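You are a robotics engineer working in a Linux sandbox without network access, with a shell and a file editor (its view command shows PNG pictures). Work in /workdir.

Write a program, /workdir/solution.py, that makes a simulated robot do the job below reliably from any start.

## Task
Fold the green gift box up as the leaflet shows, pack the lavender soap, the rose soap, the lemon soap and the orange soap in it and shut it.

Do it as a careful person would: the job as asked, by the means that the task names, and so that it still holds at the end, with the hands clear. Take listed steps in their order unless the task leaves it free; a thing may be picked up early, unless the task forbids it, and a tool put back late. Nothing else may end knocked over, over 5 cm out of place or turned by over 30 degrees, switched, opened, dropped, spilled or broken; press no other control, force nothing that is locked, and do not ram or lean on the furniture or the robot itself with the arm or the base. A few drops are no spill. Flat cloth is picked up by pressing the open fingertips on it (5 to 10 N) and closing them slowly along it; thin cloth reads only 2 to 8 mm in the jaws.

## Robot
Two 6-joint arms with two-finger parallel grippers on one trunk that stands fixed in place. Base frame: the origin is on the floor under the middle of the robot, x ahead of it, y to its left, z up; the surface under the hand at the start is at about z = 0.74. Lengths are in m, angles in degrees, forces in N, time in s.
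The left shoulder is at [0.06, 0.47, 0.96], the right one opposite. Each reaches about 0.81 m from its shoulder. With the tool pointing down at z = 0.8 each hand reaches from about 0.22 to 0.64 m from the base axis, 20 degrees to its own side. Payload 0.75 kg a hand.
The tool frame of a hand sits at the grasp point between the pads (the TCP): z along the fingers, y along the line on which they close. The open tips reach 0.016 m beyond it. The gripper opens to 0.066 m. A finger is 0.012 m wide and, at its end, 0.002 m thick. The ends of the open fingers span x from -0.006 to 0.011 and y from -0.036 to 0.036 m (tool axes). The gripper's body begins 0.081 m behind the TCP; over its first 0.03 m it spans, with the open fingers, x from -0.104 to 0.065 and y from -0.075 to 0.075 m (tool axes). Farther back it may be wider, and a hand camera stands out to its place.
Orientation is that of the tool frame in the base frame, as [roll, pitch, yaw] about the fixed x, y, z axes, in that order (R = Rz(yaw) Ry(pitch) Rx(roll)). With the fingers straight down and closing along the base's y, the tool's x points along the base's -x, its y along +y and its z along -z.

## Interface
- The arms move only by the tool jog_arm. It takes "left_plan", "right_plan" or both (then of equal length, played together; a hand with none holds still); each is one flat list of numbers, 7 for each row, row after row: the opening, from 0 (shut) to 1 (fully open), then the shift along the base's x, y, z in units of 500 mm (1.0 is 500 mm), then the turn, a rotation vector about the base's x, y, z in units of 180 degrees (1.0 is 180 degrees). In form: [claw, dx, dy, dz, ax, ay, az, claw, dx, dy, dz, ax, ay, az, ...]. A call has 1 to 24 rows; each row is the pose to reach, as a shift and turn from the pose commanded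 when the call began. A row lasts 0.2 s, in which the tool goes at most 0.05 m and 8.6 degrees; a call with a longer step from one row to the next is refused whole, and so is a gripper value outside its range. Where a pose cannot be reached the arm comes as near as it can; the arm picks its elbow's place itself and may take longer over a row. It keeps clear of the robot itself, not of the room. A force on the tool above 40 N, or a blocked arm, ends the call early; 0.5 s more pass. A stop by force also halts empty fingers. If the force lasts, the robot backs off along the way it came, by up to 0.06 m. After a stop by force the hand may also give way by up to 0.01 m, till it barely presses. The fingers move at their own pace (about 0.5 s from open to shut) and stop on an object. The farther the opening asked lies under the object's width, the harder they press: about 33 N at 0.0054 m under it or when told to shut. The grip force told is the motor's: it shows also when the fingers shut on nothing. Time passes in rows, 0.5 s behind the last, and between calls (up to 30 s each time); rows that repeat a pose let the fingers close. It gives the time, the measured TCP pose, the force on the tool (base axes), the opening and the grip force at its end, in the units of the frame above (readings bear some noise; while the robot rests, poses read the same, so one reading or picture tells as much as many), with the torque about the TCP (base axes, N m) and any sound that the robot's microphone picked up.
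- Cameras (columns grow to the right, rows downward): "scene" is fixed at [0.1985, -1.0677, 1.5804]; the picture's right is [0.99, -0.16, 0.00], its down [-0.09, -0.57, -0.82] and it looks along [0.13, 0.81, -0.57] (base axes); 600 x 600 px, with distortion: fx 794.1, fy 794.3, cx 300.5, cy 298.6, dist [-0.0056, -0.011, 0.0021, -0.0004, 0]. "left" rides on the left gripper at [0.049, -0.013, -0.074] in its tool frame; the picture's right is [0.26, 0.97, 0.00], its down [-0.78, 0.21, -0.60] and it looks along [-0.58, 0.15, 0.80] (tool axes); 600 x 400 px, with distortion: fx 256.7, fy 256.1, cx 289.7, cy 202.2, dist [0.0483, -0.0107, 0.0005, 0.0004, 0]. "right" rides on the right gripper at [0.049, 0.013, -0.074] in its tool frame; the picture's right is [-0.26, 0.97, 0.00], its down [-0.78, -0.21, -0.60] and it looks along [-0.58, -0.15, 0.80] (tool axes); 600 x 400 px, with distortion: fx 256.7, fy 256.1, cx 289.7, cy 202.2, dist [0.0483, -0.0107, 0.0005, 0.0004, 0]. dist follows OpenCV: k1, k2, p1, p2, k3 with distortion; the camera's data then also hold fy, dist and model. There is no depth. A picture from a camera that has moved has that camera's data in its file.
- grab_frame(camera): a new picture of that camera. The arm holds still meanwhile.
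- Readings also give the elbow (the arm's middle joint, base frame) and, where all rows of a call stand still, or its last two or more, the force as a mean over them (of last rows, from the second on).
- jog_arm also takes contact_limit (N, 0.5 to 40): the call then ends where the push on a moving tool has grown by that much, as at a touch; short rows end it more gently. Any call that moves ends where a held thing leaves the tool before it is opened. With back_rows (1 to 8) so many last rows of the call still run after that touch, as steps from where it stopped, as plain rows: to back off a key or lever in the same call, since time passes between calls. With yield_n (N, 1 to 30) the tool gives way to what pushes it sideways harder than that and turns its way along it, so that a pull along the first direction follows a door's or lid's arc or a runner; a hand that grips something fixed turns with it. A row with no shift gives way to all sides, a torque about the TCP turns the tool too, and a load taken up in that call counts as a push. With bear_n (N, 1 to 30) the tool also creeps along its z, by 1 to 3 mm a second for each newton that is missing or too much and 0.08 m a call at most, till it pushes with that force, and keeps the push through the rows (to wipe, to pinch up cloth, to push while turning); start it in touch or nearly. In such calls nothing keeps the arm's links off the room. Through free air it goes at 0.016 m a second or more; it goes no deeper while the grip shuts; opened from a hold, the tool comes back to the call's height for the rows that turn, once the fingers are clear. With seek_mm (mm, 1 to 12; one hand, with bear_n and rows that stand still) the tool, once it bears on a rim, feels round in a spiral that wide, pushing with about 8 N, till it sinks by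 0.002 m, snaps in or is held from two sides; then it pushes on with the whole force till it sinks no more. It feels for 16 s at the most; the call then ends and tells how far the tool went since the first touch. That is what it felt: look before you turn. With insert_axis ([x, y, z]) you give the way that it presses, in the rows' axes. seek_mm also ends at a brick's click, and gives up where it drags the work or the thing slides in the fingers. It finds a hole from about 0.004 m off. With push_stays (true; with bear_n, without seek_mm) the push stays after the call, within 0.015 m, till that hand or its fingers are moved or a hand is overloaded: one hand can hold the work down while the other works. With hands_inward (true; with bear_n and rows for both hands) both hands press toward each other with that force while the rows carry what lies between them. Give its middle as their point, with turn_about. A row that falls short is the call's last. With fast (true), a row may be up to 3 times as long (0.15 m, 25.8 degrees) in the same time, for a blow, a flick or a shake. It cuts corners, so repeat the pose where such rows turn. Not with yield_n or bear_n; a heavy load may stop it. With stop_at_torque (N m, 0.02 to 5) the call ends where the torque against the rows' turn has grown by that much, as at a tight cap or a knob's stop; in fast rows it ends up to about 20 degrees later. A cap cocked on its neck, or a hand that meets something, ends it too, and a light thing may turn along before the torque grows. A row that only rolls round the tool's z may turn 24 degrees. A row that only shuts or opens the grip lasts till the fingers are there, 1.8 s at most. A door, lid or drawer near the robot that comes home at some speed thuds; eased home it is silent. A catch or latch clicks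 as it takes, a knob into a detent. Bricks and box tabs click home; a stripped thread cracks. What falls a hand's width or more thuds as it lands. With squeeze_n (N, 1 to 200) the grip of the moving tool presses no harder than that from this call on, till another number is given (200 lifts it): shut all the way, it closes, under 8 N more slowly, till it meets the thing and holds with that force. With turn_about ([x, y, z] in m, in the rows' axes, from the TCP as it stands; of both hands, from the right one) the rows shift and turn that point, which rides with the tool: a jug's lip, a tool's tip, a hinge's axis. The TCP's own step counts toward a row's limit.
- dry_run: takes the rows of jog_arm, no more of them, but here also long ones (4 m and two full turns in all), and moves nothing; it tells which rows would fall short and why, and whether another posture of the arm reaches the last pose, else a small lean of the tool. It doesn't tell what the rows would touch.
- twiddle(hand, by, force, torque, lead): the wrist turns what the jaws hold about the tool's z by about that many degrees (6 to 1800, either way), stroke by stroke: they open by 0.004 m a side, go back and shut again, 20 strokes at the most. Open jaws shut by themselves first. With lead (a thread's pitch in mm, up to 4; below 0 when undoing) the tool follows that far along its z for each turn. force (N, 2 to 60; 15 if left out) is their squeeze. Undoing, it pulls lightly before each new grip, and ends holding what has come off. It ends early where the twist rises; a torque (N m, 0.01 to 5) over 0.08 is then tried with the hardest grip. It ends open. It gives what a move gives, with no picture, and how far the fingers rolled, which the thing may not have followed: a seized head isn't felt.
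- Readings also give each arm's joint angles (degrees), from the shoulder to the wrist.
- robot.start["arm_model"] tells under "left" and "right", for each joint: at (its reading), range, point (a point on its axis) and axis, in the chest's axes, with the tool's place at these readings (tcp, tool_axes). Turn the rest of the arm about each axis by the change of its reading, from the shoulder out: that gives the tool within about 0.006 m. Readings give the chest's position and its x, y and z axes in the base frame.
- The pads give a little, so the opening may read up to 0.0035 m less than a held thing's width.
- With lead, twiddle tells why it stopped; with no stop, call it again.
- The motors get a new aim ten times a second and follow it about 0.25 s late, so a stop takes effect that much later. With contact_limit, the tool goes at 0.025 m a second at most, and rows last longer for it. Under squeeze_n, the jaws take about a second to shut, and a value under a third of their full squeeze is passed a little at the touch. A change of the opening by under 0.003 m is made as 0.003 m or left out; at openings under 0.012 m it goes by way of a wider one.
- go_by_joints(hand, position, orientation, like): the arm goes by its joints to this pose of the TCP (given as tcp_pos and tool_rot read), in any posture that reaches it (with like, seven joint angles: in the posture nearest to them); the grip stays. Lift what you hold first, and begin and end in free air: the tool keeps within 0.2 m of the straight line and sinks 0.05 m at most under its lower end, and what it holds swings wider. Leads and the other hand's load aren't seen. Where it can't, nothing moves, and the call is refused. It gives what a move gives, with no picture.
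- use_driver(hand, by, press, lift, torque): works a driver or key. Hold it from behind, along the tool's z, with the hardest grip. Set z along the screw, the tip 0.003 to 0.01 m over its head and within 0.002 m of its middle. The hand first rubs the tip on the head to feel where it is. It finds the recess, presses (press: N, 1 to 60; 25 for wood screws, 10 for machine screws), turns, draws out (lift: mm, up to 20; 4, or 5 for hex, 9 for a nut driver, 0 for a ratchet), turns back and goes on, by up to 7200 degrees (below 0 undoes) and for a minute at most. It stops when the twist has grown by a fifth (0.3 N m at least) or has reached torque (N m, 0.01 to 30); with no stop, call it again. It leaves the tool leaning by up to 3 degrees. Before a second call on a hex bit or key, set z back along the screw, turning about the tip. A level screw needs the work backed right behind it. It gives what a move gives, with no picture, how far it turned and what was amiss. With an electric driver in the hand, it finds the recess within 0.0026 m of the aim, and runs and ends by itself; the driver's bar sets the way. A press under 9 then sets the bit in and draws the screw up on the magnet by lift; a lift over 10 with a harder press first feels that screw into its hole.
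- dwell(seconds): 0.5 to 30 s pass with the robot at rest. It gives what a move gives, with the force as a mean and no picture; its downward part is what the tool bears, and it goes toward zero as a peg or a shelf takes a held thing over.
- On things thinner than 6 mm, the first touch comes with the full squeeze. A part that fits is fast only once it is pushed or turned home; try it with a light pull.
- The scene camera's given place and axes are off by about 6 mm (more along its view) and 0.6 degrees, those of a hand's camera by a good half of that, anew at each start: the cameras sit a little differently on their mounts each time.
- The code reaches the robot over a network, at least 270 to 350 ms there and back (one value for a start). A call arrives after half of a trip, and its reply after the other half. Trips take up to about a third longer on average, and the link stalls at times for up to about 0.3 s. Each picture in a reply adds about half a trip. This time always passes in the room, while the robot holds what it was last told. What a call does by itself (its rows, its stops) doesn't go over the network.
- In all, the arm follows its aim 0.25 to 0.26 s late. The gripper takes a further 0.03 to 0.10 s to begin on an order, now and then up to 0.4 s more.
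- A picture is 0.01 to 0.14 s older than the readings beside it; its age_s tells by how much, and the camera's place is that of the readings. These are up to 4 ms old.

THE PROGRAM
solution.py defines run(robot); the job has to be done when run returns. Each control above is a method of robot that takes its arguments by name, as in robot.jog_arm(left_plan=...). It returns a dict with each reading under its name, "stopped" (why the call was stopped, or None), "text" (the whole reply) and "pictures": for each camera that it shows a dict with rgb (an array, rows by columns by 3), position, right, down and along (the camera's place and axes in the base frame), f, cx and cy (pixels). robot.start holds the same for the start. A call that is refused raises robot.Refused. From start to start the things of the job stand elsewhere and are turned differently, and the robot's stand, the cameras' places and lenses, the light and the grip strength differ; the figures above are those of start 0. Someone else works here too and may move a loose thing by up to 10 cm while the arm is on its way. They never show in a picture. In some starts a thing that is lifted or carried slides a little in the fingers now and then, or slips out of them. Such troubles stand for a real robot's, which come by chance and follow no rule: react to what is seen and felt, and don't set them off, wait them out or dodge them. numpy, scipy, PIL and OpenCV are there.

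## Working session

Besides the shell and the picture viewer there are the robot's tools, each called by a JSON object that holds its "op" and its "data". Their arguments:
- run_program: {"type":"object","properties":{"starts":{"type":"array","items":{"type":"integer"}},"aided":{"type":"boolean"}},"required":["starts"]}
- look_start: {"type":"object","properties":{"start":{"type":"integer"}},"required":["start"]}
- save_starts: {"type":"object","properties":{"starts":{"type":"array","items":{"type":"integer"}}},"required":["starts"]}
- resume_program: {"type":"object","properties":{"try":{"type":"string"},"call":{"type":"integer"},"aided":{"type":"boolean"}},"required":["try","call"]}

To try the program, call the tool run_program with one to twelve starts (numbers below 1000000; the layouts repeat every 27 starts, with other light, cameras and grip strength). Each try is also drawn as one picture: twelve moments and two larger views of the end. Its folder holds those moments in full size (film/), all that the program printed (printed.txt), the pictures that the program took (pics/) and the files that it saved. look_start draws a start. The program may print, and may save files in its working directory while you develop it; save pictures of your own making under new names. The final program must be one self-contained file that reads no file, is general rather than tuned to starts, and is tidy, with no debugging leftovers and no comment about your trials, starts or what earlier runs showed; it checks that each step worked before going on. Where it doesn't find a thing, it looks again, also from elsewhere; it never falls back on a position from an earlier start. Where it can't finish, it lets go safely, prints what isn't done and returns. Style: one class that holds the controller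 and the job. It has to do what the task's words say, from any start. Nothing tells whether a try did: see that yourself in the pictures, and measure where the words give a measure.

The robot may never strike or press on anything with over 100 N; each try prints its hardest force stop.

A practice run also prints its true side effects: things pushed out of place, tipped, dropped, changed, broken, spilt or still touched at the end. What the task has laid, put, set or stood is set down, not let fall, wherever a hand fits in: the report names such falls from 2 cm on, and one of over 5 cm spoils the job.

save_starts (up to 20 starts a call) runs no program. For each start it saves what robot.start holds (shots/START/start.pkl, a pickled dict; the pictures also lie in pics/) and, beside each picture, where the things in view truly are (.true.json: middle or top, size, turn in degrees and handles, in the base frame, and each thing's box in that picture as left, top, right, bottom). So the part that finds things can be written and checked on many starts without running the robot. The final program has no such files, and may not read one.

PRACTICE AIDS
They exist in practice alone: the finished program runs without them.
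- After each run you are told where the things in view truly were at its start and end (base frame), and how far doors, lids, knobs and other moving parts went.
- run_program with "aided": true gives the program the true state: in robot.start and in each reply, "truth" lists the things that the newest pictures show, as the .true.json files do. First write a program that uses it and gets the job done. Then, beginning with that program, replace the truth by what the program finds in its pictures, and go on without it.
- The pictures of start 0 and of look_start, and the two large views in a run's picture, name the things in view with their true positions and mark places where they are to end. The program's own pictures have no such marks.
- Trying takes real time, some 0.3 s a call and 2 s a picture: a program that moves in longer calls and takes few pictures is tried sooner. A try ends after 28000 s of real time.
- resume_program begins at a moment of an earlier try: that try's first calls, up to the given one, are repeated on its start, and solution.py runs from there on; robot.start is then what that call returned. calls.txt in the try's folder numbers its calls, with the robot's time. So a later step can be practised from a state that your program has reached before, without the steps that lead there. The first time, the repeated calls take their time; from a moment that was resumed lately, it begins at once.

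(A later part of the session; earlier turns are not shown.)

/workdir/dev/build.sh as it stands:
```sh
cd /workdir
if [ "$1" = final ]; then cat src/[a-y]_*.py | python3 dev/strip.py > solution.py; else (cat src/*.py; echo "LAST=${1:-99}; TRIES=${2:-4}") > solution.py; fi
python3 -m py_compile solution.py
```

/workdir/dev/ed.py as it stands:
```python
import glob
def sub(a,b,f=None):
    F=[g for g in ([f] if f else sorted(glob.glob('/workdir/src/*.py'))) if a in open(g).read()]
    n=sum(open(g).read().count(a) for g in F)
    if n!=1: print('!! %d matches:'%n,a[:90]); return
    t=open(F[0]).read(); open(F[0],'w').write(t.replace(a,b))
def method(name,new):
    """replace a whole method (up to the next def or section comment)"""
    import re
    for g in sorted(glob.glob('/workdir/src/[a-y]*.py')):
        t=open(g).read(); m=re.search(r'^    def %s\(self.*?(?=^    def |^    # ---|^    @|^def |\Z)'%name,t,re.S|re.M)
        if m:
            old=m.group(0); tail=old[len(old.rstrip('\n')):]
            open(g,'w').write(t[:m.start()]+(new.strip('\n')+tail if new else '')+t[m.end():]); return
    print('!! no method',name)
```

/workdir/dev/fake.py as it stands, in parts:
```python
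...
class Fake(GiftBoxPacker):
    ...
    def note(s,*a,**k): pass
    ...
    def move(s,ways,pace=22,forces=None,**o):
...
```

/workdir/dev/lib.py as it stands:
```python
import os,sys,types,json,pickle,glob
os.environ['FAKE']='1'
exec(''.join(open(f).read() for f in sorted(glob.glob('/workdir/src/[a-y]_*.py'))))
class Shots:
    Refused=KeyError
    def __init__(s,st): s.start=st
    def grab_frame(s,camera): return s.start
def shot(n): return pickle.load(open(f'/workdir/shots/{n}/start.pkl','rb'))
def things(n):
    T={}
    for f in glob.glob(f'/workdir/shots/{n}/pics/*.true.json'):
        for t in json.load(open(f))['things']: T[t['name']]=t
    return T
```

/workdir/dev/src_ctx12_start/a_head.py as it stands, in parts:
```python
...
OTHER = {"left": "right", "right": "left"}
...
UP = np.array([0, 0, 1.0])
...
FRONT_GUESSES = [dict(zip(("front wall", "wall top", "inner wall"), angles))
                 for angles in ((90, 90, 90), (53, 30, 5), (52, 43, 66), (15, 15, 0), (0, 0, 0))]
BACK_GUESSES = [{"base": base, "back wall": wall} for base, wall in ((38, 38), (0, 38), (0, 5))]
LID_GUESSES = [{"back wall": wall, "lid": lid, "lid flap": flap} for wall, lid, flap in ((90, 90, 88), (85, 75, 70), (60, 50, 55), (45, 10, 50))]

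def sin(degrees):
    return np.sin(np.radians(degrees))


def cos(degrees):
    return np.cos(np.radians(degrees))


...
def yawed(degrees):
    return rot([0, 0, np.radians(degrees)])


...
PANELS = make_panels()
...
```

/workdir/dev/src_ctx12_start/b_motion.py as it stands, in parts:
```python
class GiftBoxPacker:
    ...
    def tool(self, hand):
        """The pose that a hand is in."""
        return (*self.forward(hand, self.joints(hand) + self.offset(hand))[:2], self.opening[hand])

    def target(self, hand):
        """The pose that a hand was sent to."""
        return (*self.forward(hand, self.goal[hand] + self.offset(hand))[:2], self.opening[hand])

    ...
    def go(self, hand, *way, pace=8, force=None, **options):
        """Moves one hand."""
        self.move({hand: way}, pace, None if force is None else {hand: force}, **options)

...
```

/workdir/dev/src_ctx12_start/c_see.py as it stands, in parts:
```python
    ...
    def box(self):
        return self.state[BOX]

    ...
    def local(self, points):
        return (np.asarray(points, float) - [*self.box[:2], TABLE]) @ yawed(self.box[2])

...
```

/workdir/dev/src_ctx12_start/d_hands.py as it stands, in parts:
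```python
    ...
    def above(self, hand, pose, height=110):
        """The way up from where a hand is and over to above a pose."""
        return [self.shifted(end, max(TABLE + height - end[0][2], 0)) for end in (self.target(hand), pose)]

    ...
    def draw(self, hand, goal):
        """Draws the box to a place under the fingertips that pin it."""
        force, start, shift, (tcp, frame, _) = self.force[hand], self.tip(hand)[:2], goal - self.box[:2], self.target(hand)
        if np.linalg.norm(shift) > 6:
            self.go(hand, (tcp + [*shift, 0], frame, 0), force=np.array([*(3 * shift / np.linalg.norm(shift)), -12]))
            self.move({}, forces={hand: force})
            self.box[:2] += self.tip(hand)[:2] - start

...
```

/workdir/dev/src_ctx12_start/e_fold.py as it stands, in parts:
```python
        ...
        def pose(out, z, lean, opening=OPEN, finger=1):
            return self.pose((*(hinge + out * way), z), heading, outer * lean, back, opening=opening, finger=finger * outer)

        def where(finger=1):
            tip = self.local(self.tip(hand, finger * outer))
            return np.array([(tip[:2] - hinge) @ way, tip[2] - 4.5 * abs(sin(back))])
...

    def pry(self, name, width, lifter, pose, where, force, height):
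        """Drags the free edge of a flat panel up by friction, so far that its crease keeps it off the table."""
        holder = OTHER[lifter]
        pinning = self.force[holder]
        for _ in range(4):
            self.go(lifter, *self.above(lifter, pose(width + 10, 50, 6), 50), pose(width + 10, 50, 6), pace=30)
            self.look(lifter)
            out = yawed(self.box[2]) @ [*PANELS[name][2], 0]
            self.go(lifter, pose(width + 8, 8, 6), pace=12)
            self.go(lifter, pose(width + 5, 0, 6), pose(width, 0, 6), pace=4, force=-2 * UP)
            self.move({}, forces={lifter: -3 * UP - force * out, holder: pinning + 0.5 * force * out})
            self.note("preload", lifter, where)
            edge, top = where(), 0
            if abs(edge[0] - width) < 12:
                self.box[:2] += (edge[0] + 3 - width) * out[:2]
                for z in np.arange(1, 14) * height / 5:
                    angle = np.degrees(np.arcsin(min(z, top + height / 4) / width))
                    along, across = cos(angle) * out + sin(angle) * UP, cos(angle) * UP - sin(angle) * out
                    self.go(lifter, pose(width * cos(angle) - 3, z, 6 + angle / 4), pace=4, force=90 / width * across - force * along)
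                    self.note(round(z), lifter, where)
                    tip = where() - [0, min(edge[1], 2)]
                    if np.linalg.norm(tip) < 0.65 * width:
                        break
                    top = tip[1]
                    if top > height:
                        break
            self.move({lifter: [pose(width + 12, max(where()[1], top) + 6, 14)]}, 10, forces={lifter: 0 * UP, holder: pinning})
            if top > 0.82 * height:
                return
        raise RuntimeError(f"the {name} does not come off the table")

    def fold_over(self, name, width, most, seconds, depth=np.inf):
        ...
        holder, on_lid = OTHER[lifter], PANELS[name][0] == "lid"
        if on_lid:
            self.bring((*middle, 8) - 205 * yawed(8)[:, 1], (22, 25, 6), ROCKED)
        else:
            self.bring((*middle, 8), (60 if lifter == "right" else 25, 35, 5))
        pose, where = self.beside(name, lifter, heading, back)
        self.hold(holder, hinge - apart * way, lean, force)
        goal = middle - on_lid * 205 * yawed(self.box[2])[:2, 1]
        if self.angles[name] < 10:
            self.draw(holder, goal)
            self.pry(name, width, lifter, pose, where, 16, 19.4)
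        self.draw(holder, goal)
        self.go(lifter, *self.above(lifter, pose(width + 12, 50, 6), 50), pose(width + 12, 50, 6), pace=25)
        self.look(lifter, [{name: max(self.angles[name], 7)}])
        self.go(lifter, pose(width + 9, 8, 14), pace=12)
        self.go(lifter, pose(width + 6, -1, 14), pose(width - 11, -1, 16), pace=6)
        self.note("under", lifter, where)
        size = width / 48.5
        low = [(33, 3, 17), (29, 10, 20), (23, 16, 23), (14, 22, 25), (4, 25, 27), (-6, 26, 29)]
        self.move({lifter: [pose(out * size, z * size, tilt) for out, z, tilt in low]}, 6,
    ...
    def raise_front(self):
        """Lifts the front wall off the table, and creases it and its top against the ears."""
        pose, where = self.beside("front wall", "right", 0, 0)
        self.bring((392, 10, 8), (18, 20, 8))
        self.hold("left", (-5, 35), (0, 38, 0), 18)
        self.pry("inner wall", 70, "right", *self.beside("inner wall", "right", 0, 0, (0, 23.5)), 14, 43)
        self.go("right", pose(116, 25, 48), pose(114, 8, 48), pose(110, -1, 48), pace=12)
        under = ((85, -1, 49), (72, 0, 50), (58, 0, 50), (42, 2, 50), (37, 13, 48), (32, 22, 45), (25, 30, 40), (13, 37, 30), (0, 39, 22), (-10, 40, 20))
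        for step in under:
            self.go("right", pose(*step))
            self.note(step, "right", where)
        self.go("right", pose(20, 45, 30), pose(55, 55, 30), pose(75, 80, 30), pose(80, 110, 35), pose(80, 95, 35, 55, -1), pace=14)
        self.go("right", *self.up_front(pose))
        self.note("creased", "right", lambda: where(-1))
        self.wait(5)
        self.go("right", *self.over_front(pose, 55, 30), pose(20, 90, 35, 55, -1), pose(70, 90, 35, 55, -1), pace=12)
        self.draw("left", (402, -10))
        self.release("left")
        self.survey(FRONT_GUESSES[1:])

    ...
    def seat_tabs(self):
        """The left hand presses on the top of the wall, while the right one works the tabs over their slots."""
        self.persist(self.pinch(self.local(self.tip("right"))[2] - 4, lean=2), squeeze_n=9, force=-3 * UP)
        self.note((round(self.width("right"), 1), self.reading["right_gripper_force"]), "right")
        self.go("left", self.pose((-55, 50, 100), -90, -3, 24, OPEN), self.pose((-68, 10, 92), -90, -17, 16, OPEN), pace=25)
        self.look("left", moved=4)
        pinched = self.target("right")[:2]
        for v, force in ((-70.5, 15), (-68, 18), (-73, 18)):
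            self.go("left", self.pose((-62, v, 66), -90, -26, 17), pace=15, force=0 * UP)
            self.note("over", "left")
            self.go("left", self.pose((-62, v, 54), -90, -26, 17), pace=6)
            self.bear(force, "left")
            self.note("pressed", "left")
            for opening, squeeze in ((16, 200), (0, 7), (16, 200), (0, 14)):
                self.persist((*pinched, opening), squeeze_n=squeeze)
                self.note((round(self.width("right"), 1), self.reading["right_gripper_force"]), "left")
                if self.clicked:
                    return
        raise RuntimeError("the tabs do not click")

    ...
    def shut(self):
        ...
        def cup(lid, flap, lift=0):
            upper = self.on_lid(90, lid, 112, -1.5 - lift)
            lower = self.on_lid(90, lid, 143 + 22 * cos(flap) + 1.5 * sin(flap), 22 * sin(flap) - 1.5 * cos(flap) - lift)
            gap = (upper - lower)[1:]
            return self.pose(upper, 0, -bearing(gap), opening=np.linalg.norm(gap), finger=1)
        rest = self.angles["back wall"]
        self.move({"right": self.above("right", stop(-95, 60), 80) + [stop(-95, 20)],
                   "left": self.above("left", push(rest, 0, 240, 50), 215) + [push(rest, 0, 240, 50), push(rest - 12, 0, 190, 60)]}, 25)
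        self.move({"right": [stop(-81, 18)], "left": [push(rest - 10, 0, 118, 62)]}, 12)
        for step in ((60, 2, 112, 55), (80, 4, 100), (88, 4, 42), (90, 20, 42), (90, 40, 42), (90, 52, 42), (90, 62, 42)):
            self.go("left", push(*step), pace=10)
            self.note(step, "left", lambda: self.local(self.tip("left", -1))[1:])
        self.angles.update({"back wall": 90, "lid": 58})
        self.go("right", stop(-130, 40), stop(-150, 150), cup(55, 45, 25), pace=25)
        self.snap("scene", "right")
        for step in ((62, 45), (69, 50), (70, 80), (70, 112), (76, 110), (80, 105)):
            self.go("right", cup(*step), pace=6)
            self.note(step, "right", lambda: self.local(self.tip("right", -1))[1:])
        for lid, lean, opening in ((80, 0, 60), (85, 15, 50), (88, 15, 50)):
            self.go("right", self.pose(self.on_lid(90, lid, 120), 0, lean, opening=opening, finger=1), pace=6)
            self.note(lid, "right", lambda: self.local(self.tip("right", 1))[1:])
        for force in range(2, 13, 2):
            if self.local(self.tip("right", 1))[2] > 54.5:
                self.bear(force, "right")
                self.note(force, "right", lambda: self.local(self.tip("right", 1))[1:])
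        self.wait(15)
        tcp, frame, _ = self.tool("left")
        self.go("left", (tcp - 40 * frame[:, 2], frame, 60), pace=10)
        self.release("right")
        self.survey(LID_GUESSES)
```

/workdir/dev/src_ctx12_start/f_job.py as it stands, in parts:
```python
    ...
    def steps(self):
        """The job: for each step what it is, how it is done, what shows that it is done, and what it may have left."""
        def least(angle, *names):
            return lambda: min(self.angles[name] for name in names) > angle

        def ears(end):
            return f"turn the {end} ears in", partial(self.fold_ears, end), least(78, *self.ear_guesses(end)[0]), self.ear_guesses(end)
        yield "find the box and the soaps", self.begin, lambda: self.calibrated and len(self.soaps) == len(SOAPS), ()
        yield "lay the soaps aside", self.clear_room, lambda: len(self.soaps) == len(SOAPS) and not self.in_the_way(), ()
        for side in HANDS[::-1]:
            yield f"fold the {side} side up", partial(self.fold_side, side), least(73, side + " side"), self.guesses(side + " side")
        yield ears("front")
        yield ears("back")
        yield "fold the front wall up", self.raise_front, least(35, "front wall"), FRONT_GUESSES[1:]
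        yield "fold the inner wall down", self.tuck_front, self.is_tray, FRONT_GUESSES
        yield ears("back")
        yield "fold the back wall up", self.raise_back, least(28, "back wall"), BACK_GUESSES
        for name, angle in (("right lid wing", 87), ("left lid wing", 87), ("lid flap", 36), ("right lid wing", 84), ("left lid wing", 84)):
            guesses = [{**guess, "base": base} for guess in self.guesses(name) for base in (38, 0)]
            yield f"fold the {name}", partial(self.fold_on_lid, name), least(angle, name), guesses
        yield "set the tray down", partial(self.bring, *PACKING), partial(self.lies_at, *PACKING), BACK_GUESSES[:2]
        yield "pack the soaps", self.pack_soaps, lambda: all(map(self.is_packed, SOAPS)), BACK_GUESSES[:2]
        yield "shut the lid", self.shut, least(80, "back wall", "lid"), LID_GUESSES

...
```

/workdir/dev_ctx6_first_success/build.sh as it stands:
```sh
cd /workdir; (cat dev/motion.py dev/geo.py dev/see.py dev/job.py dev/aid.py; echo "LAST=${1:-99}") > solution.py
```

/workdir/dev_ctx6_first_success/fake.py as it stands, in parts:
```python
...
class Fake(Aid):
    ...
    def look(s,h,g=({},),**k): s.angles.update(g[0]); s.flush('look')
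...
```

```bash
cd /workdir; cat > /tmp/e.py <<'EOF'
exec(open('dev/ed.py').read())
method('pry','''
    def pry(self, name, width, lifter, pose, where, force, height):
        """Drags the free edge of a flat panel up by friction, so that its crease keeps it off the table. Tells how high
        the edge came along."""
        holder = OTHER[lifter]
        pinning, top = self.force[holder], 0
        self.go(lifter, *self.above(lifter, pose(width + 10, 50, 6), 50), pose(width + 10, 50, 6), pace=30)
        self.look(lifter)
        out = yawed(self.box[2]) @ [*PANELS[name][2], 0]
        self.go(lifter, pose(width + 8, 8, 6), pace=12)
        self.go(lifter, pose(width + 5, 0, 6), pose(width, 0, 6), pace=4, force=-2 * UP)
        self.move({}, forces={lifter: -3 * UP - force * out, holder: pinning + 0.6 * force * out})
        self.note("preload", lifter, where)
        floor = min(where()[1], 2)
        for z in np.arange(1, 15) * height / 5:
            tip = where() - [0, floor]
            given = width - 3 - np.linalg.norm(tip)
            if abs(given) > 10:
                break
            top = tip[1]
            if top > height:
                break
            self.box[:2] -= given * out[:2]
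            angle = np.degrees(np.arcsin(min(z, top + height / 4) / width))
            along, across = cos(angle) * out + sin(angle) * UP, cos(angle) * UP - sin(angle) * out
            self.go(lifter, pose(width * cos(angle) - 3, z, 6 + angle / 4), pace=4, force=90 / width * across - force * along)
            self.note(round(z), lifter, where)
        self.move({lifter: [pose(width + 12, max(where()[1], top) + 6, 14)]}, 10, forces={lifter: 0 * UP, holder: pinning})
        return top
''')
sub('''        if self.angles[name] < 10:
            self.draw(holder, goal)
            self.pry(name, width, lifter, pose, where, 16, 19.4)
''','''        if self.angles[name] < 20:
            self.draw(holder, goal)
            if self.pry(name, width, lifter, pose, where, 12 if name == "lid flap" else 16, 19.4) < 0.34 * width:
                raise RuntimeError(f"the {name} does not come off the table")
''')
sub('''        self.go("right", pose(116, 25, 48), pose(114, 8, 48), pose(110, -1, 48), pace=12)
        under = ((85, -1, 49), (72, 0, 50), (58, 0, 50), (42, 2, 50), (37, 13, 48), (32, 22, 45), (25, 30, 40), (13, 37, 30), (0, 39, 22), (-10, 40, 20))
        for step in under:
            self.go("right", pose(*step))
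            self.note(step, "right", where)
''','''        self.go("right", pose(118, 50, 20), pace=12)
        self.look("right", FRONT_GUESSES[-1:])
        self.go("right", pose(116, 25, 48), pose(114, 8, 48), pose(110, -1, 48), pace=12)
        self.go("right", pose(85, 0, 49), pose(77, 1, 50))
        self.note("under", "right", where)
        if where()[0] > 92:
            raise RuntimeError("the finger does not get under the inner wall")
        under = ((58, 0, 50), (42, 2, 50), (37, 13, 48), (32, 22, 45), (25, 30, 40), (13, 37, 30), (0, 39, 22), (-10, 40, 20))
        self.go("right", *(pose(*step) for step in under), pace=6)
        self.note("up", "right", where)
''')
sub('("lid flap", 36)','("lid flap", 52)')
sub('((16, 200), (0, 7), (16, 200), (0, 14))','((16, 200), (0, 30), (16, 200), (0, 200))')
sub('''        for step in ((62, 45), (69, 50), (70, 80), (70, 112), (76, 110), (80, 105)):
            self.go("right", cup(*step), pace=6)
            self.note(step, "right", lambda: self.local(self.tip("right", -1))[1:])
''','''        for step in ((58, 48), (63, 55), (64, 85), (64, 112), (70, 112), (76, 110), (80, 105)):
            self.go("right", cup(*step), pace=6)
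            self.note(step, "right", lambda: self.local(self.tip("right", -1))[1:])
        if self.tool("right")[0][2] > self.target("right")[0][2] + 7:
            raise RuntimeError("the flap does not go in")
''')
sub('cup(55, 45, 25)','cup(53, 45, 25)')
sub('(85, 15, 50), (88, 15, 50))','(85, 15, 50), (87.5, 15, 50))')
sub('''        for force in range(2, 13, 2):
            if self.local(self.tip("right", 1))[2] > 54.5:''','''        for force in (1, 2, 4, 6, 9, 12):
            if self.local(self.tip("right", 1))[2] > 57:''')
sub('''LID_GUESSES = [{"back wall": wall, "lid": lid, "lid flap": flap} for wall, lid, flap in ((90, 90, 88), (85, 75, 70), (60, 50, 55), (45, 10, 50))]''',
'''LID_GUESSES = [dict(zip(("back wall", "lid", "lid flap"), angles))
               for angles in ((88, 93, 86), (85, 75, 70), (51, 52, 55), (51, 55, 5), (45, 10, 55))]''')
EOF
python3 /tmp/e.py; sh dev/build.sh 99 6; FAKE=1 python3 dev/fake.py 6 2>&1 | cut -c1-330
```

```text
== fold the front wall up
    {'hh': (32, 'raise_front', 1115, 26, 27, ([12, -75, -72], [17, 60, -36])), 'lbody': (18, 'raise_front', 1122)}
== fold the inner wall down
    {'hh': (27, 'persist', 1134, 1, 2, ([-16, 28, -24], [12, 75, -72])), 'rbody': (1, 'persist', 1134)}
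== turn the back ears in
== fold the back wall up
    {'lreach': (17, 'raise_back', 1239), 'lbody': (1, 'raise_back', 1238)}
== fold the right lid wing
    {'hh': (24, 'survey', 654, 2, 15, ([-35, -75, -72], [-35, 75, -79])), 'rbody': (19, 'fold_over', 1014)}
== fold the left lid wing
    {'hh': (25, 'fold_over', 1033, 0, 8, ([65, 1, -75], [-1, -58, -36])), 'rj5': (16, 'fold_over', 1033)}
== fold the lid flap
    {'hh': (24, 'fold_over', 1040, 2, 11, ([17, -57, -36], [4, 75, -72])), 'lj5': (18, 'fold_over', 1040), 'rbody': (12, 'pry', 998), 'rj5': (20, 'fold_over', 1042)}
== fold the right lid wing
== fold the left lid wing
== set the tray down
    {'rbody': (0, 'carry', 777)}
== pack the soaps
    {'rreach': (16, 'put_down', 905)}
== shut the lid
    {'hh': (24, 'shut', 1278, 0, 7, ([20, -75, -100], [20, 75, -72])), 'lbody': (1, 'shut', 1272), 'rreach': (19, 'shut', 1275)}
```

```bash
cd /workdir; sed -n 1276,1279p solution.py; cp -r src /tmp/src_new; cp dev/src_ctx12_start/*.py src/; sh dev/build.sh 99 6; FAKE=1 python3 dev/fake.py 17 2>&1 | cut -c1-330; cp /tmp/src_new/*.py src/; sh dev/build.sh 99 6
```

```text
        self.snap("scene", "right")
        for step in ((58, 48), (63, 55), (64, 85), (64, 112), (70, 112), (76, 110), (80, 105)):
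            self.go("right", cup(*step), pace=6)
            self.note(step, "right", lambda: self.local(self.tip("right", -1))[1:])
== shut the lid
    {'hh': (27, 'shut', 1270, 25, 26, ([-35, -75, -100], [-35, 75, -72])), 'lbody': (1, 'shut', 1267), 'rbody': (21, 'shut', 1285)}
```

```bash
cd /workdir; python3 - <<'EOF'
exec(open('dev/ed.py').read())
sub('cup(53, 45, 25)','cup(55, 45, 25)')
sub('((58, 48), (63, 55)','((60, 48), (63, 55)')
EOF
sh dev/build.sh 99 6; FAKE=1 python3 dev/fake.py 17 2>&1 | cut -c1-330
```

```text
== shut the lid
    {'hh': (27, 'shut', 1275, 25, 26, ([-35, -75, -100], [-35, 75, -72])), 'lbody': (1, 'shut', 1272)}
```

{"op": "run_program", "data": {"starts": [9,1,12,21,16,4], "aided": true}}

```text
start 9: the program ran to its end; ended at 491 s after 253 calls; force stops 0; side effects: none; picture: runs/062_start9/film.png
truly, at the start (base frame, m): green gift box middle [0.45, 0.244, 0.741], turned 3.0 degrees; lavender soap middle [0.323, 0.008, 0.749], turned 2.0 degrees; green gift box inside top [0.45, 0.245, 0.743], turned 3.0 degrees; rose soap middle [0.289, -0.096, 0.749], turned 158.0 degrees; lemon soap middle [0.449, -0.043, 0.749], turned -118.0 degrees; orange soap middle [0.428, -0.201, 0.749], turned -9.0 degrees; green gift box left front ear middle [0.345, 0.135, 0.741], turned to -0.0 degrees (shut 90.0, open 0.0); green gift box inner wall middle [0.459, 0.089, 0.741], turned to 0.0 degrees (shut 90.0, open 0.0); green gift box wall top middle [0.457, 0.116, 0.741], turned to -0.0 degrees (shut 90.0, open 0.0); green gift box left side middle [0.34, 0.238, 0.741], turned to 0.0 degrees (shut 90.0, open 0.0); green gift box front wall middle [0.456, 0.143, 0.741], turned to -0.0 degrees (shut 90.0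, open 0.0); green gift box left back ear middle [0.334, 0.338, 0.741], turned to 0.0 degrees (shut 90.0, open 0.0); green gift box back wall middle [0.445, 0.344, 0.741], turned to -0.0 degrees (shut 90.0, open 0.0); green gift box right side middle [0.561, 0.25, 0.741], turned to 0.0 degrees (shut 90.0, open 0.0); green gift box right front ear middle [0.566, 0.148, 0.741], turned to -0.0 degrees (shut 90.0, open 0.0); green gift box left lid wing middle [0.339, 0.437, 0.741], turned to 0.0 degrees (shut 90.0, open 0.0)
truly, at the end (base frame, m): green gift box middle [0.323, 0.025, 0.742], turned 12.0 degrees; lavender soap middle [0.53, -0.351, 0.749], turned -1.0 degrees; green gift box inside top [0.323, 0.027, 0.743], turned 12.0 degrees; rose soap middle [0.369, -0.35, 0.749], turned 179.0 degrees; lemon soap middle [0.45, -0.351, 0.749], turned 180.0 degrees; orange soap middle [0.29, -0.349, 0.749], turned -1.0 degrees; green gift box inner wall middle [0.355, -0.127, 0.742], turned to 0.1 degrees (shut 90.0, open 0.0); green gift box lid middle [0.283, 0.217, 0.741], turned to -0.0 degrees (shut 90.0, open 0.0); green gift box wall top middle [0.349, -0.1, 0.742], turned to -0.0 degrees (shut 90.0, open 0.0); green gift box right lid wing middle [0.38, 0.241, 0.742], turned to 0.1 degrees (shut 90.0, open 0.0); green gift box front wall middle [0.344, -0.073, 0.742], turned to 0.2 degrees (shut 90.0, open 0.0); green gift box lid flap middle [0.264, 0.306, 0.742], turned to 0.3 degrees (shut 90.0, open 0.0); green gift box left front ear middle [0.236, -0.098, 0.742], turned to 0.1 degrees (shut 90.0, open 0.0); green gift box back wall middle [0.302, 0.124, 0.742], turned to -0.0 degrees (shut 90.0, open 0.0); green gift box right back ear middle [0.41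, 0.146, 0.742], turned to 0.1 degrees (shut 90.0, open 0.0); green gift box left lid wing middle [0.184, 0.2, 0.742], turned to 0.1 degrees (shut 90.0, open 0.0)
truly, parts that move: green gift box left front ear turns from 90 (shut) to 0 (open) degrees: -0 at the start, -0 to 0.1 on the way, 0.1 at the end; green gift box inner wall turns from 90 (shut) to 0 (open) degrees: 0 at the start, 0 to 0.1 on the way, 0.1 at the end; green gift box wall top turns from 90 (shut) to 0 (open) degrees: -0 at the start, -0.1 to -0 on the way, -0 at the end; green gift box left side turns from 90 (shut) to 0 (open) degrees: 0 at the start, 0 to 0.1 on the way, 0.1 at the end; green gift box front wall turns from 90 (shut) to 0 (open) degrees: -0 at the start, -0 to 0.3 on the way, 0.2 at the end; green gift box left back ear turns from 90 (shut) to 0 (open) degrees: 0 at the start, 0 to 0.1 on the way, 0.1 at the end; green gift box back wall turns from 90 (shut) to 0 (open) degrees: -0 at the start, -0 to -0 on the way, -0 at the end; green gift box right side turns from 90 (shut) to 0 (open) degrees: 0 at the start, 0 to 8.2 on the way, 0 at the end

start 1: the program ran to its end; ended at 513 s after 284 calls; force stops 0; side effects: none; picture: runs/062_start1/film.png
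truly, at the start (base frame, m): green gift box middle [0.327, 0.172, 0.741], turned 20.0 degrees; lavender soap middle [0.333, -0.214, 0.749], turned 130.0 degrees; green gift box inside top [0.327, 0.174, 0.743], turned 20.0 degrees; rose soap middle [0.499, -0.278, 0.749], turned 152.0 degrees; lemon soap middle [0.481, -0.097, 0.749], turned -103.0 degrees; orange soap middle [0.588, -0.169, 0.749], turned -87.0 degrees; green gift box front wall middle [0.362, 0.078, 0.741], turned to -0.0 degrees (shut 90.0, open 0.0); green gift box left side middle [0.223, 0.134, 0.741], turned to 0.0 degrees (shut 90.0, open 0.0); green gift box wall top middle [0.372, 0.052, 0.741], turned to -0.0 degrees (shut 90.0, open 0.0); green gift box left front ear middle [0.259, 0.038, 0.741], turned to -0.0 degrees (shut 90.0, open 0.0); green gift box inner wall middle [0.381, 0.027, 0.741], turned to -0.0 degrees (shut 90.0, open 0.0); green gift box back wall middle [0.292, 0.267, 0.741], turned to -0.0 degrees (shut 90.0, open 0.0); green gift box right side middle [0.431, 0.211, 0.741], turned to 0.0 degrees (shut 90.0, open 0.0); green gift box right front ear middle [0.466, 0.115, 0.741], turned to -0.0 degrees (shut 90.0, open 0.0); green gift box left back ear middle [0.189, 0.228, 0.741], turned to 0.0 degrees (shut 90.0, open 0.0); green gift box right back ear middle [0.396, 0.305, 0.741], turned to 0.0 degrees (shut 90.0, open 0.0)
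truly, at the end (base frame, m): green gift box middle [0.334, 0.034, 0.742], turned 16.0 degrees; lavender soap middle [0.386, -0.345, 0.749], turned -180.0 degrees; green gift box inside top [0.334, 0.035, 0.743], turned 16.0 degrees; rose soap middle [0.306, -0.345, 0.749], turned -180.0 degrees; lemon soap middle [0.547, -0.342, 0.749], turned -179.0 degrees; orange soap middle [0.465, -0.343, 0.749], turned 0.0 degrees; green gift box lid middle [0.282, 0.223, 0.742], turned to 0.0 degrees (shut 90.0, open 0.0); green gift box inner wall middle [0.376, -0.116, 0.742], turned to 0.1 degrees (shut 90.0, open 0.0); green gift box right lid wing middle [0.377, 0.253, 0.742], turned to 0.1 degrees (shut 90.0, open 0.0); green gift box wall top middle [0.369, -0.09, 0.742], turned to -0.1 degrees (shut 90.0, open 0.0); green gift box lid flap middle [0.257, 0.31, 0.742], turned to 0.0 degrees (shut 90.0, open 0.0); green gift box left front ear middle [0.255, -0.095, 0.742], turned to 0.0 degrees (shut 90.0, open 0.0); green gift box back wall middle [0.307, 0.131, 0.742], turned to -0.0 degrees (shut 90.0, open 0.0); green gift box front wall middle [0.361, -0.063, 0.742], turned to 0.3 degrees (shut 90.0, open 0.0); green gift box right back ear middle [0.414, 0.16, 0.742], turned to 0.1 degrees (shut 90.0, open 0.0); green gift box left lid wing middle [0.184, 0.199, 0.742], turned to 0.1 degrees (shut 90.0, open 0.0)
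truly, parts that move: green gift box front wall turns from 90 (shut) to 0 (open) degrees: -0 at the start, -0 to 0.4 on the way, 0.3 at the end; green gift box left side turns from 90 (shut) to 0 (open) degrees: 0 at the start, 0 to 0.1 on the way, 0.1 at the end; green gift box wall top turns from 90 (shut) to 0 (open) degrees: -0 at the start, -0.1 to -0 on the way, -0.1 at the end; green gift box left front ear turns from 90 (shut) to 0 (open) degrees: -0 at the start, -0 to -0 on the way, 0 at the end; green gift box inner wall turns from 90 (shut) to 0 (open) degrees: -0 at the start, -0 to 0.1 on the way, 0.1 at the end; green gift box back wall turns from 90 (shut) to 0 (open) degrees: -0 at the start, -0 to -0 on the way, -0 at the end; green gift box right side turns from 90 (shut) to 0 (open) degrees: 0 at the start, 0 to 7.7 on the way, 0 at the end; green gift box right front ear turns from 90 (shut) to 0 (open) degrees: -0 at the start, -0 to 0.1 on the way, 0.1 at the end

start 12: the program ran to its end; ended at 1404 s after 620 calls; force stops 0; side effects: none; picture: runs/062_start12/film.png
truly, at the start (base frame, m): green gift box middle [0.468, 0.154, 0.741], turned 3.0 degrees; lavender soap middle [0.336, -0.126, 0.749], turned 48.0 degrees; green gift box inside top [0.468, 0.155, 0.743], turned 3.0 degrees; rose soap middle [0.551, -0.187, 0.749], turned -180.0 degrees; lemon soap middle [0.647, -0.263, 0.749], turned 146.0 degrees; orange soap middle [0.378, -0.258, 0.749], turned 80.0 degrees; green gift box left side middle [0.357, 0.147, 0.741], turned to 0.0 degrees (shut 90.0, open 0.0); green gift box left front ear middle [0.363, 0.045, 0.741], turned to -0.0 degrees (shut 90.0, open 0.0); green gift box front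 wall middle [0.474, 0.053, 0.741], turned to -0.0 degrees (shut 90.0, open 0.0); green gift box left back ear middle [0.352, 0.247, 0.741], turned to 0.0 degrees (shut 90.0, open 0.0); green gift box wall top middle [0.475, 0.026, 0.741], turned to -0.0 degrees (shut 90.0, open 0.0); green gift box inner wall middle [0.477, -0.001, 0.741], turned to 0.0 degrees (shut 90.0, open 0.0); green gift box back wall middle [0.462, 0.254, 0.741], turned to -0.0 degrees (shut 90.0, open 0.0); green gift box left lid wing middle [0.356, 0.347, 0.741], turned to 0.0 degrees (shut 90.0, open 0.0); green gift box right side middle [0.578, 0.16, 0.741], turned to 0.0 degrees (shut 90.0, open 0.0); green gift box right front ear middle [0.584, 0.058, 0.741], turned to -0.0 degrees (shut 90.0, open 0.0)
truly, at the end (base frame, m): green gift box middle [0.356, -0.036, 0.741], turned 8.0 degrees; green gift box wall top middle [0.366, -0.109, 0.79], turned to 83.9 degrees (shut 90.0, open 0.0); green gift box front wall middle [0.367, -0.112, 0.766], turned to 89.4 degrees (shut 90.0, open 0.0); green gift box lid flap middle [0.365, -0.101, 0.768], turned to 86.5 degrees (shut 90.0, open 0.0); green gift box inner wall middle [0.366, -0.105, 0.767], turned to 95.2 degrees (shut 90.0, open 0.0); green gift box lid middle [0.355, -0.029, 0.789], turned to 93.2 degrees (shut 90.0, open 0.0); green gift box left lid wing middle [0.275, -0.043, 0.77], turned to 91.0 degrees (shut 90.0, open 0.0); green gift box left side middle [0.27, -0.048, 0.766], turned to 89.3 degrees (shut 90.0, open 0.0); green gift box right side middle [0.442, -0.024, 0.766], turned to 89.3 degrees (shut 90.0, open 0.0); green gift box back wall middle [0.346, 0.041, 0.766], turned to 87.5 degrees (shut 90.0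, open 0.0)
truly, parts that move: green gift box left side turns from 90 (shut) to 0 (open) degrees: 0 at the start, 0 to 143 on the way, 89.3 at the end; green gift box left front ear turns from 90 (shut) to 0 (open) degrees: -0 at the start, -19.5 to 142.2 on the way, 89.6 at the end; green gift box front wall turns from 90 (shut) to 0 (open) degrees: -0 at the start, -0 to 91.5 on the way, 89.4 at the end; green gift box left back ear turns from 90 (shut) to 0 (open) degrees: 0 at the start, -19.5 to 149 on the way, 90.1 at the end; green gift box wall top turns from 90 (shut) to 0 (open) degrees: -0 at the start, -0.1 to 94 on the way, 83.9 at the end; green gift box inner wall turns from 90 (shut) to 0 (open) degrees: 0 at the start, 0 to 112 on the way, 95.2 at the end; green gift box back wall turns from 90 (shut) to 0 (open) degrees: -0 at the start, -1 to 90.6 on the way, 87.5 at the end; green gift box left lid wing turns from 90 (shut) to 0 (open) degrees: 0 at the start, 0 to 152 on the way, 91 at the end

start 21: the program ran to its end; ended at 1379 s after 621 calls; force stops 0; side effects: none; picture: runs/062_start21/film.png
truly, at the start (base frame, m): green gift box middle [0.459, 0.198, 0.741], turned 32.0 degrees; lavender soap middle [0.346, -0.054, 0.749], turned 102.0 degrees; green gift box inside top [0.459, 0.2, 0.743], turned 32.0 degrees; rose soap middle [0.456, -0.098, 0.749], turned 118.0 degrees; lemon soap middle [0.54, -0.14, 0.749], turned -3.0 degrees; orange soap middle [0.325, -0.143, 0.749], turned 22.0 degrees; green gift box left side middle [0.365, 0.14, 0.741], turned to 0.0 degrees (shut 90.0, open 0.0); green gift box left front ear middle [0.419, 0.053, 0.741], turned to -0.0 degrees (shut 90.0, open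 0.0); green gift box left back ear middle [0.313, 0.226, 0.741], turned to 0.0 degrees (shut 90.0, open 0.0); green gift box front wall middle [0.512, 0.112, 0.741], turned to -0.0 degrees (shut 90.0, open 0.0); green gift box back wall middle [0.407, 0.284, 0.741], turned to -0.0 degrees (shut 90.0, open 0.0); green gift box wall top middle [0.527, 0.089, 0.741], turned to -0.0 degrees (shut 90.0, open 0.0); green gift box inner wall middle [0.541, 0.066, 0.741], turned to 0.0 degrees (shut 90.0, open 0.0); green gift box right side middle [0.554, 0.256, 0.741], turned to 0.0 degrees (shut 90.0, open 0.0); green gift box left lid wing middle [0.27, 0.315, 0.741], turned to 0.0 degrees (shut 90.0, open 0.0); green gift box right front ear middle [0.607, 0.169, 0.741], turned to -0.0 degrees (shut 90.0, open 0.0)
truly, at the end (base frame, m): green gift box middle [0.361, -0.041, 0.741], turned 8.0 degrees; green gift box wall top middle [0.371, -0.114, 0.79], turned to 80.1 degrees (shut 90.0, open 0.0); green gift box front wall middle [0.372, -0.117, 0.766], turned to 89.5 degrees (shut 90.0, open 0.0); green gift box inner wall middle [0.371, -0.11, 0.767], turned to 98.9 degrees (shut 90.0, open 0.0); green gift box lid flap middle [0.37, -0.105, 0.768], turned to 86.5 degrees (shut 90.0, open 0.0); green gift box lid middle [0.36, -0.034, 0.789], turned to 93.2 degrees (shut 90.0, open 0.0); green gift box left lid wing middle [0.28, -0.049, 0.77], turned to 93.4 degrees (shut 90.0, open 0.0); green gift box left side middle [0.275, -0.054, 0.766], turned to 89.5 degrees (shut 90.0, open 0.0); green gift box right side middle [0.446, -0.028, 0.766], turned to 89.4 degrees (shut 90.0, open 0.0); green gift box back wall middle [0.349, 0.036, 0.766], turned to 87.5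 degrees (shut 90.0, open 0.0)
truly, parts that move: green gift box left side turns from 90 (shut) to 0 (open) degrees: 0 at the start, 0 to 140.9 on the way, 89.5 at the end; green gift box left front ear turns from 90 (shut) to 0 (open) degrees: -0 at the start, -13.4 to 143.1 on the way, 89.6 at the end; green gift box left back ear turns from 90 (shut) to 0 (open) degrees: 0 at the start, -13.4 to 148.5 on the way, 89.4 at the end; green gift box front wall turns from 90 (shut) to 0 (open) degrees: -0 at the start, -0 to 92.3 on the way, 89.5 at the end; green gift box back wall turns from 90 (shut) to 0 (open) degrees: -0 at the start, -1 to 91.6 on the way, 87.5 at the end; green gift box wall top turns from 90 (shut) to 0 (open) degrees: -0 at the start, -0.1 to 94 on the way, 80.1 at the end; green gift box inner wall turns from 90 (shut) to 0 (open) degrees: 0 at the start, -0.1 to 132.6 on the way, 98.9 at the end; green gift box right side turns from 90 (shut) to 0 (open) degrees: 0 at the start, 0 to 138.4 on the way, 89.4 at the end

start 16: the program ran to its end; ended at 1379 s after 631 calls; force stops 1, the hardest at 40 N; side effects: none; picture: runs/062_start16/film.png
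truly, at the start (base frame, m): green gift box middle [0.438, 0.18, 0.741], turned -21.0 degrees; lavender soap middle [0.471, -0.239, 0.749], turned 139.0 degrees; green gift box inside top [0.438, 0.182, 0.743], turned -21.0 degrees; rose soap middle [0.34, -0.115, 0.749], turned -12.0 degrees; lemon soap middle [0.265, -0.202, 0.749], turned 87.0 degrees; orange soap middle [0.548, -0.144, 0.749], turned 100.0 degrees; green gift box left front ear middle [0.298, 0.124, 0.741], turned to -0.0 degrees (shut 90.0, open 0.0); green gift box front wall middle [0.402, 0.086, 0.741], turned to -0.0 degrees (shut 90.0, open 0.0); green gift box wall top middle [0.392, 0.061, 0.741], turned to -0.0 degrees (shut 90.0, open 0.0); green gift box inner wall middle [0.382, 0.035, 0.741], turned to 0.0 degrees (shut 90.0, open 0.0); green gift box left side middle [0.334, 0.22, 0.741], turned to 0.0 degrees (shut 90.0, open 0.0); green gift box right front ear middle [0.504, 0.045, 0.741], turned to -0.0 degrees (shut 90.0, open 0.0); green gift box left back ear middle [0.37, 0.313, 0.741], turned to 0.0 degrees (shut 90.0, open 0.0); green gift box right side middle [0.541, 0.141, 0.741], turned to 0.0 degrees (shut 90.0, open 0.0); green gift box back wall middle [0.474, 0.274, 0.741], turned to -0.0 degrees (shut 90.0, open 0.0); green gift box right back ear middle [0.577, 0.234, 0.741], turned to 0.0 degrees (shut 90.0, open 0.0)
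truly, at the end (base frame, m): green gift box middle [0.355, -0.042, 0.741], turned 5.0 degrees; green gift box wall top middle [0.362, -0.115, 0.79], turned to 87.2 degrees (shut 90.0, open 0.0); green gift box front wall middle [0.362, -0.118, 0.766], turned to 89.4 degrees (shut 90.0, open 0.0); green gift box inner wall middle [0.361, -0.111, 0.766], turned to 91.9 degrees (shut 90.0, open 0.0); green gift box lid flap middle [0.361, -0.107, 0.767], turned to 86.0 degrees (shut 90.0, open 0.0); green gift box lid middle [0.355, -0.035, 0.788], turned to 93.7 degrees (shut 90.0, open 0.0); green gift box left side middle [0.269, -0.049, 0.766], turned to 90.7 degrees (shut 90.0, open 0.0); green gift box right side middle [0.442, -0.034, 0.766], turned to 90.0 degrees (shut 90.0, open 0.0); green gift box back wall middle [0.349, 0.036, 0.766], turned to 87.5 degrees (shut 90.0, open 0.0)
truly, parts that move: green gift box left front ear turns from 90 (shut) to 0 (open) degrees: -0 at the start, -13.6 to 143.3 on the way, 89.6 at the end; green gift box front wall turns from 90 (shut) to 0 (open) degrees: -0 at the start, -0 to 92.1 on the way, 89.4 at the end; green gift box wall top turns from 90 (shut) to 0 (open) degrees: -0 at the start, -0.1 to 94.1 on the way, 87.2 at the end; green gift box inner wall turns from 90 (shut) to 0 (open) degrees: 0 at the start, -0.2 to 111.6 on the way, 91.9 at the end; green gift box left side turns from 90 (shut) to 0 (open) degrees: 0 at the start, 0 to 141.1 on the way, 90.7 at the end; green gift box right front ear turns from 90 (shut) to 0 (open) degrees: -0 at the start, -5.4 to 144.5 on the way, 89.6 at the end; green gift box left back ear turns from 90 (shut) to 0 (open) degrees: 0 at the start, -13.6 to 149.9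 on the way, 89.5 at the end; green gift box right side turns from 90 (shut) to 0 (open) degrees: 0 at the start, 0 to 137.1 on the way, 90 at the end

start 4: the program ran to its end; ended at 1432 s after 668 calls; force stops 1, the hardest at 40 N; side effects: none; picture: runs/062_start4/film.png
truly, at the start (base frame, m): green gift box middle [0.311, 0.092, 0.741], turned -1.0 degrees; lavender soap middle [0.405, -0.182, 0.749], turned 7.0 degrees; green gift box inside top [0.311, 0.094, 0.743], turned -1.0 degrees; rose soap middle [0.512, -0.066, 0.749], turned -107.0 degrees; lemon soap middle [0.541, -0.16, 0.749], turned 129.0 degrees; orange soap middle [0.47, -0.356, 0.749], turned 43.0 degrees; green gift box front wall middle [0.309, -0.009, 0.741], turned to -0.0 degrees (shut 90.0, open 0.0); green gift box wall top middle [0.308, -0.036, 0.741], turned to -0.0 degrees (shut 90.0, open 0.0); green gift box left side middle [0.201, 0.094, 0.741], turned to 0.0 degrees (shut 90.0, open 0.0); green gift box left front ear middle [0.198, -0.008, 0.741], turned to -0.0 degrees (shut 90.0, open 0.0); green gift box inner wall middle [0.308, -0.063, 0.741], turned to 0.0 degrees (shut 90.0, open 0.0); green gift box right side middle [0.422, 0.09, 0.741], turned to 0.0 degrees (shut 90.0, open 0.0); green gift box right front ear middle [0.419, -0.013, 0.741], turned to -0.0 degrees (shut 90.0, open 0.0); green gift box back wall middle [0.313, 0.193, 0.741], turned to -0.0 degrees (shut 90.0, open 0.0); green gift box left back ear middle [0.203, 0.195, 0.741], turned to 0.0 degrees (shut 90.0, open 0.0); green gift box right back ear middle [0.424, 0.19, 0.741], turned to 0.0 degrees (shut 90.0, open 0.0)
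truly, at the end (base frame, m): green gift box middle [0.366, -0.028, 0.741], turned 8.0 degrees; green gift box inside top [0.366, -0.026, 0.743], turned 8.0 degrees; green gift box wall top middle [0.376, -0.101, 0.79], turned to 83.9 degrees (shut 90.0, open 0.0); green gift box front wall middle [0.377, -0.104, 0.766], turned to 89.4 degrees (shut 90.0, open 0.0); green gift box inner wall middle [0.376, -0.097, 0.767], turned to 95.2 degrees (shut 90.0, open 0.0); green gift box lid flap middle [0.375, -0.093, 0.767], turned to 86.0 degrees (shut 90.0, open 0.0); green gift box lid middle [0.365, -0.021, 0.788], turned to 93.7 degrees (shut 90.0, open 0.0); green gift box left lid wing middle [0.286, -0.035, 0.77], turned to 93.8 degrees (shut 90.0, open 0.0); green gift box left side middle [0.281, -0.04, 0.766], turned to 90.8 degrees (shut 90.0, open 0.0); green gift box right side middle [0.452, -0.016, 0.766], turned to 89.7 degrees (shut 90.0, open 0.0); green gift box back wall middle [0.356, 0.049, 0.766], turned to 87.5 degrees (shut 90.0, open 0.0); leaflet middle [0.692, 0.191, 0.873], turned -79.0 degrees
truly, parts that move: green gift box front wall turns from 90 (shut) to 0 (open) degrees: -0 at the start, -0 to 92.1 on the way, 89.4 at the end; green gift box wall top turns from 90 (shut) to 0 (open) degrees: -0 at the start, -0.1 to 94.2 on the way, 83.9 at the end; green gift box left side turns from 90 (shut) to 0 (open) degrees: 0 at the start, 0 to 142.2 on the way, 90.8 at the end; green gift box left front ear turns from 90 (shut) to 0 (open) degrees: -0 at the start, -17 to 142.3 on the way, 89.6 at the end; green gift box inner wall turns from 90 (shut) to 0 (open) degrees: 0 at the start, -0.2 to 112.5 on the way, 95.2 at the end; green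 gift box right side turns from 90 (shut) to 0 (open) degrees: 0 at the start, 0 to 138.3 on the way, 89.7 at the end; green gift box right front ear turns from 90 (shut) to 0 (open) degrees: -0 at the start, -7.9 to 145.6 on the way, 89.6 at the end; green gift box back wall turns from 90 (shut) to 0 (open) degrees: -0 at the start, -1 to 91.6 on the way, 87.5 at the end
```

```bash
cd /workdir; for s in 9 1; do echo "### $s"; awk '/^== 2 /,/^FAILED/' runs/062_start$s/log.txt | cut -c1-130 | head -34; done; for s in 12 21; do echo "### $s"; awk '/^== 2 /,/^== saved 3/' runs/062_start$s/log.txt | cut -c1-130 | head -12; done
```

```text
### 9
== 2 fold the right side up
LOOK 4 lr 359,39,-11 err 5,-1,0 mis .02  
LOOK 5 lr 363,37,3 err 6,0,0 mis .02  
LOOK 6 l 359,29,3 err 5,-3,0 mis .02  
   preload L 46,2 lag -2,3,2 d -7,3,0  
   4 L 38,5 lag -7,3,2 d -15,3,1 rs=4 
   8 L 36,6 lag -8,5,0 d -17,4,1  
   12 L 39,9 lag -5,5,-2 d -14,4,2 rs=8 
   16 L 5,6 lag -37,-7,-8 d -10,3,2 rs=0 
Trying to fold the right side up: the right side does not come off the table
RECOVER t 210.6 1051:fold_side|1019:fold_over
   home 0,0,3 [-0.1, -0.3, 0.1, 0.2, -0.0, -0.2] -1,0,1 [0.1, -0.2, 0.3, -0.1, -0.3, 0.4]
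LOOK 7 lr 332,29,5 err 6,-1,0 mis .03/.03/.03/.02  
LOOK 8 l 353,30,6 err 6,-2,0 mis .02  
   preload L 47,2 lag -1,3,2 d -5,3,0  
   4 L 38,5 lag -6,3,2 d -15,3,1 rs=4 
   8 L 37,6 lag -7,5,0 d -16,3,1  
   12 L 35,9 lag -9,4,-2 d -14,3,2 rs=2 
Trying to fold the right side up: the right side does not come off the table
RECOVER t 261.4 1051:fold_side|1019:fold_over
   home 0,1,2 [-0.1, -0.2, -0.1, 0.0, 0.2, -0.1] -1,-1,0 [0.1, -0.1, 0.1, -0.2, 0.1, 0.2]
LOOK 9 lr 332,28,7 err 6,0,0 mis .03/.03/.03/.02  
LOOK 10 l 353,34,8 err 6,-2,0 mis .02  
   preload L 47,2 lag -1,3,2 d -6,2,0  
   4 L 37,4 lag -8,3,1 d -16,2,1  
   8 L 35,6 lag -10,4,0 d -18,2,1 rs=6 
Trying to fold the right side up: the right side does not come off the table
RECOVER t 309.4 1051:fold_side|1019:fold_over
   home 1,2,2 [-0.2, -0.4, 0.4, 0.2, -0.1, -0.4] -1,1,1 [0.2, -0.0, -0.0, -0.1, 0.1, 0.1]
LOOK 11 lr 331,29,9 err 6,-1,0 mis .03/.03/.03/.02 rs=-1/6 
LOOK 12 l 352,31,10 err 5,-2,0 mis .02  
   preload L 47,1 lag -1,4,2 d -6,3,0 rs=1 
   4 L 37,3 lag -8,4,0 d -15,3,1 rs=4 
   8 L 34,6 lag -10,5,-1 d -18,3,2 rs=6 
### 1
== 2 fold the right side up
LOOK 5 lr 355,36,14 err 0,-6,-1 mis .02  
LOOK 6 lr 357,30,10 err 0,-6,-1 mis .02  
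LOOK 7 l 359,29,10 err 1,-8,-1 mis .02  
   preload L 48,2 lag 0,3,2 d 0,8,1  
   4 L 38,5 lag -6,2,2 d -9,7,1 rs=4 
   8 L 37,7 lag -7,5,0 d -10,8,2 rs=6 
   12 L 7,6 lag -36,-6,-3 d -6,7,3 rs=0 
Trying to fold the right side up: the right side does not come off the table
RECOVER t 233.8 1051:fold_side|1019:fold_over
   home 0,0,2 [-0.0, -0.4, 0.3, -0.0, -0.2, -0.0] -1,0,0 [0.1, -0.2, 0.3, -0.1, -0.2, 0.3]
LOOK 8 lr 339,26,12 err 0,-6,-1 mis .04/.04/.03/.02  
LOOK 9 l 356,28,13 err 1,-9,-1 mis .02  
   preload L 48,2 lag -1,2,2 d 1,9,1  
   4 L 39,4 lag -5,2,1 d -8,9,1 rs=4 
   8 L 37,7 lag -7,5,0 d -10,9,2 rs=6 
   12 L 6,7 lag -37,-4,-2 d -6,9,3 rs=0 
Trying to fold the right side up: the right side does not come off the table
RECOVER t 280.7 1051:fold_side|1019:fold_over
   home 1,1,4 [-0.1, -0.3, -0.2, -0.0, 0.3, 0.2] -1,0,0 [0.2, 0.0, -0.0, -0.3, 0.1, 0.5]
LOOK 10 lr 337,25,15 err 0,-7,-1 mis .04/.04/.03/.02  
LOOK 11 lr 347,26,10 err 0,-6,-1 mis .02  
LOOK 12 l 359,27,11 err 2,-8,-1 mis .02  
   preload L 47,2 lag -1,2,3 d 0,8,1  
   4 L 38,4 lag -6,3,1 d -9,8,1 rs=3 
   8 L 40,8 lag -4,4,2 d -7,8,2 rs=8 
   12 L 19,8 lag -24,-1,-3 d -8,8,2 rs=0 
Trying to fold the right side up: the right side does not come off the table
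RECOVER t 342.3 1051:fold_side|1019:fold_over
   home 1,0,2 [-0.0, 0.0, -0.4, -0.0, 0.3, 0.2] -2,1,1 [0.2, -0.0, -0.2, 0.2, 0.3, -0.1]
LOOK 13 lr 339,24,12 err 0,-7,-1 mis .04/.04/.03/.02  
LOOK 14 l 355,29,13 err 1,-9,-1 mis .02  
   preload L 48,2 lag 0,2,2 d 1,9,1  
   4 L 40,5 lag -5,2,2 d -7,9,1 rs=4 
### 12
== 2 fold the right side up
LOOK 4 lr 372,46,-6 err 1,-2,0 mis .02  
LOOK 5 lr 369,37,3 err 2,-2,0 mis .02  
LOOK 6 l 359,30,3 err 2,-2,0 mis .02  
   preload L 46,2 lag -3,3,2 d -4,2,0  
   4 L 40,6 lag -4,3,3 d -9,3,1 rs=5 
   8 L 43,13 lag -1,4,5 d -5,3,1 rs=14 
   12 L 38,12 lag -6,4,2 d -10,3,1  
   16 L 5,9 lag -36,-9,-4 d -3,2,1 rs=0 
Trying to fold the right side up: the right side does not come off the table
RECOVER t 220.2 1051:fold_side|1019:fold_over
   home 1,0,4 [-0.1, -0.2, -0.4, -0.0, 0.1, 0.1] -1,3,4 [0.1, -0.1, -0.6, 0.4, 0.3, -0.5]
### 21
== 2 fold the right side up
LOOK 4 lr 361,36,19 err 1,4,1 mis .02  
LOOK 5 lr 363,30,11 err 0,4,1 mis .02  
LOOK 6 l 360,29,11 err 0,3,1 mis .02  
   preload L 47,1 lag -1,3,1 d -2,-3,-1  
   4 L 39,5 lag -5,3,2 d -8,-3,0 rs=5 
   8 L 39,9 lag -5,5,2 d -9,-2,1 rs=9 
   12 L 35,8 lag -8,6,-3 d -13,-2,1  
   16 L 42,13 lag -1,7,-2 d -5,-2,1 rs=14 
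   19 L 42,16 lag 0,7,-2 d -3,-2,1 rs=18 
   23 L 42,18 lag 1,8,-5 d -3,-2,1 rs=21 
   27 L 40,22 lag 1,8,-5 d -3,-2,1 rs=26 
```

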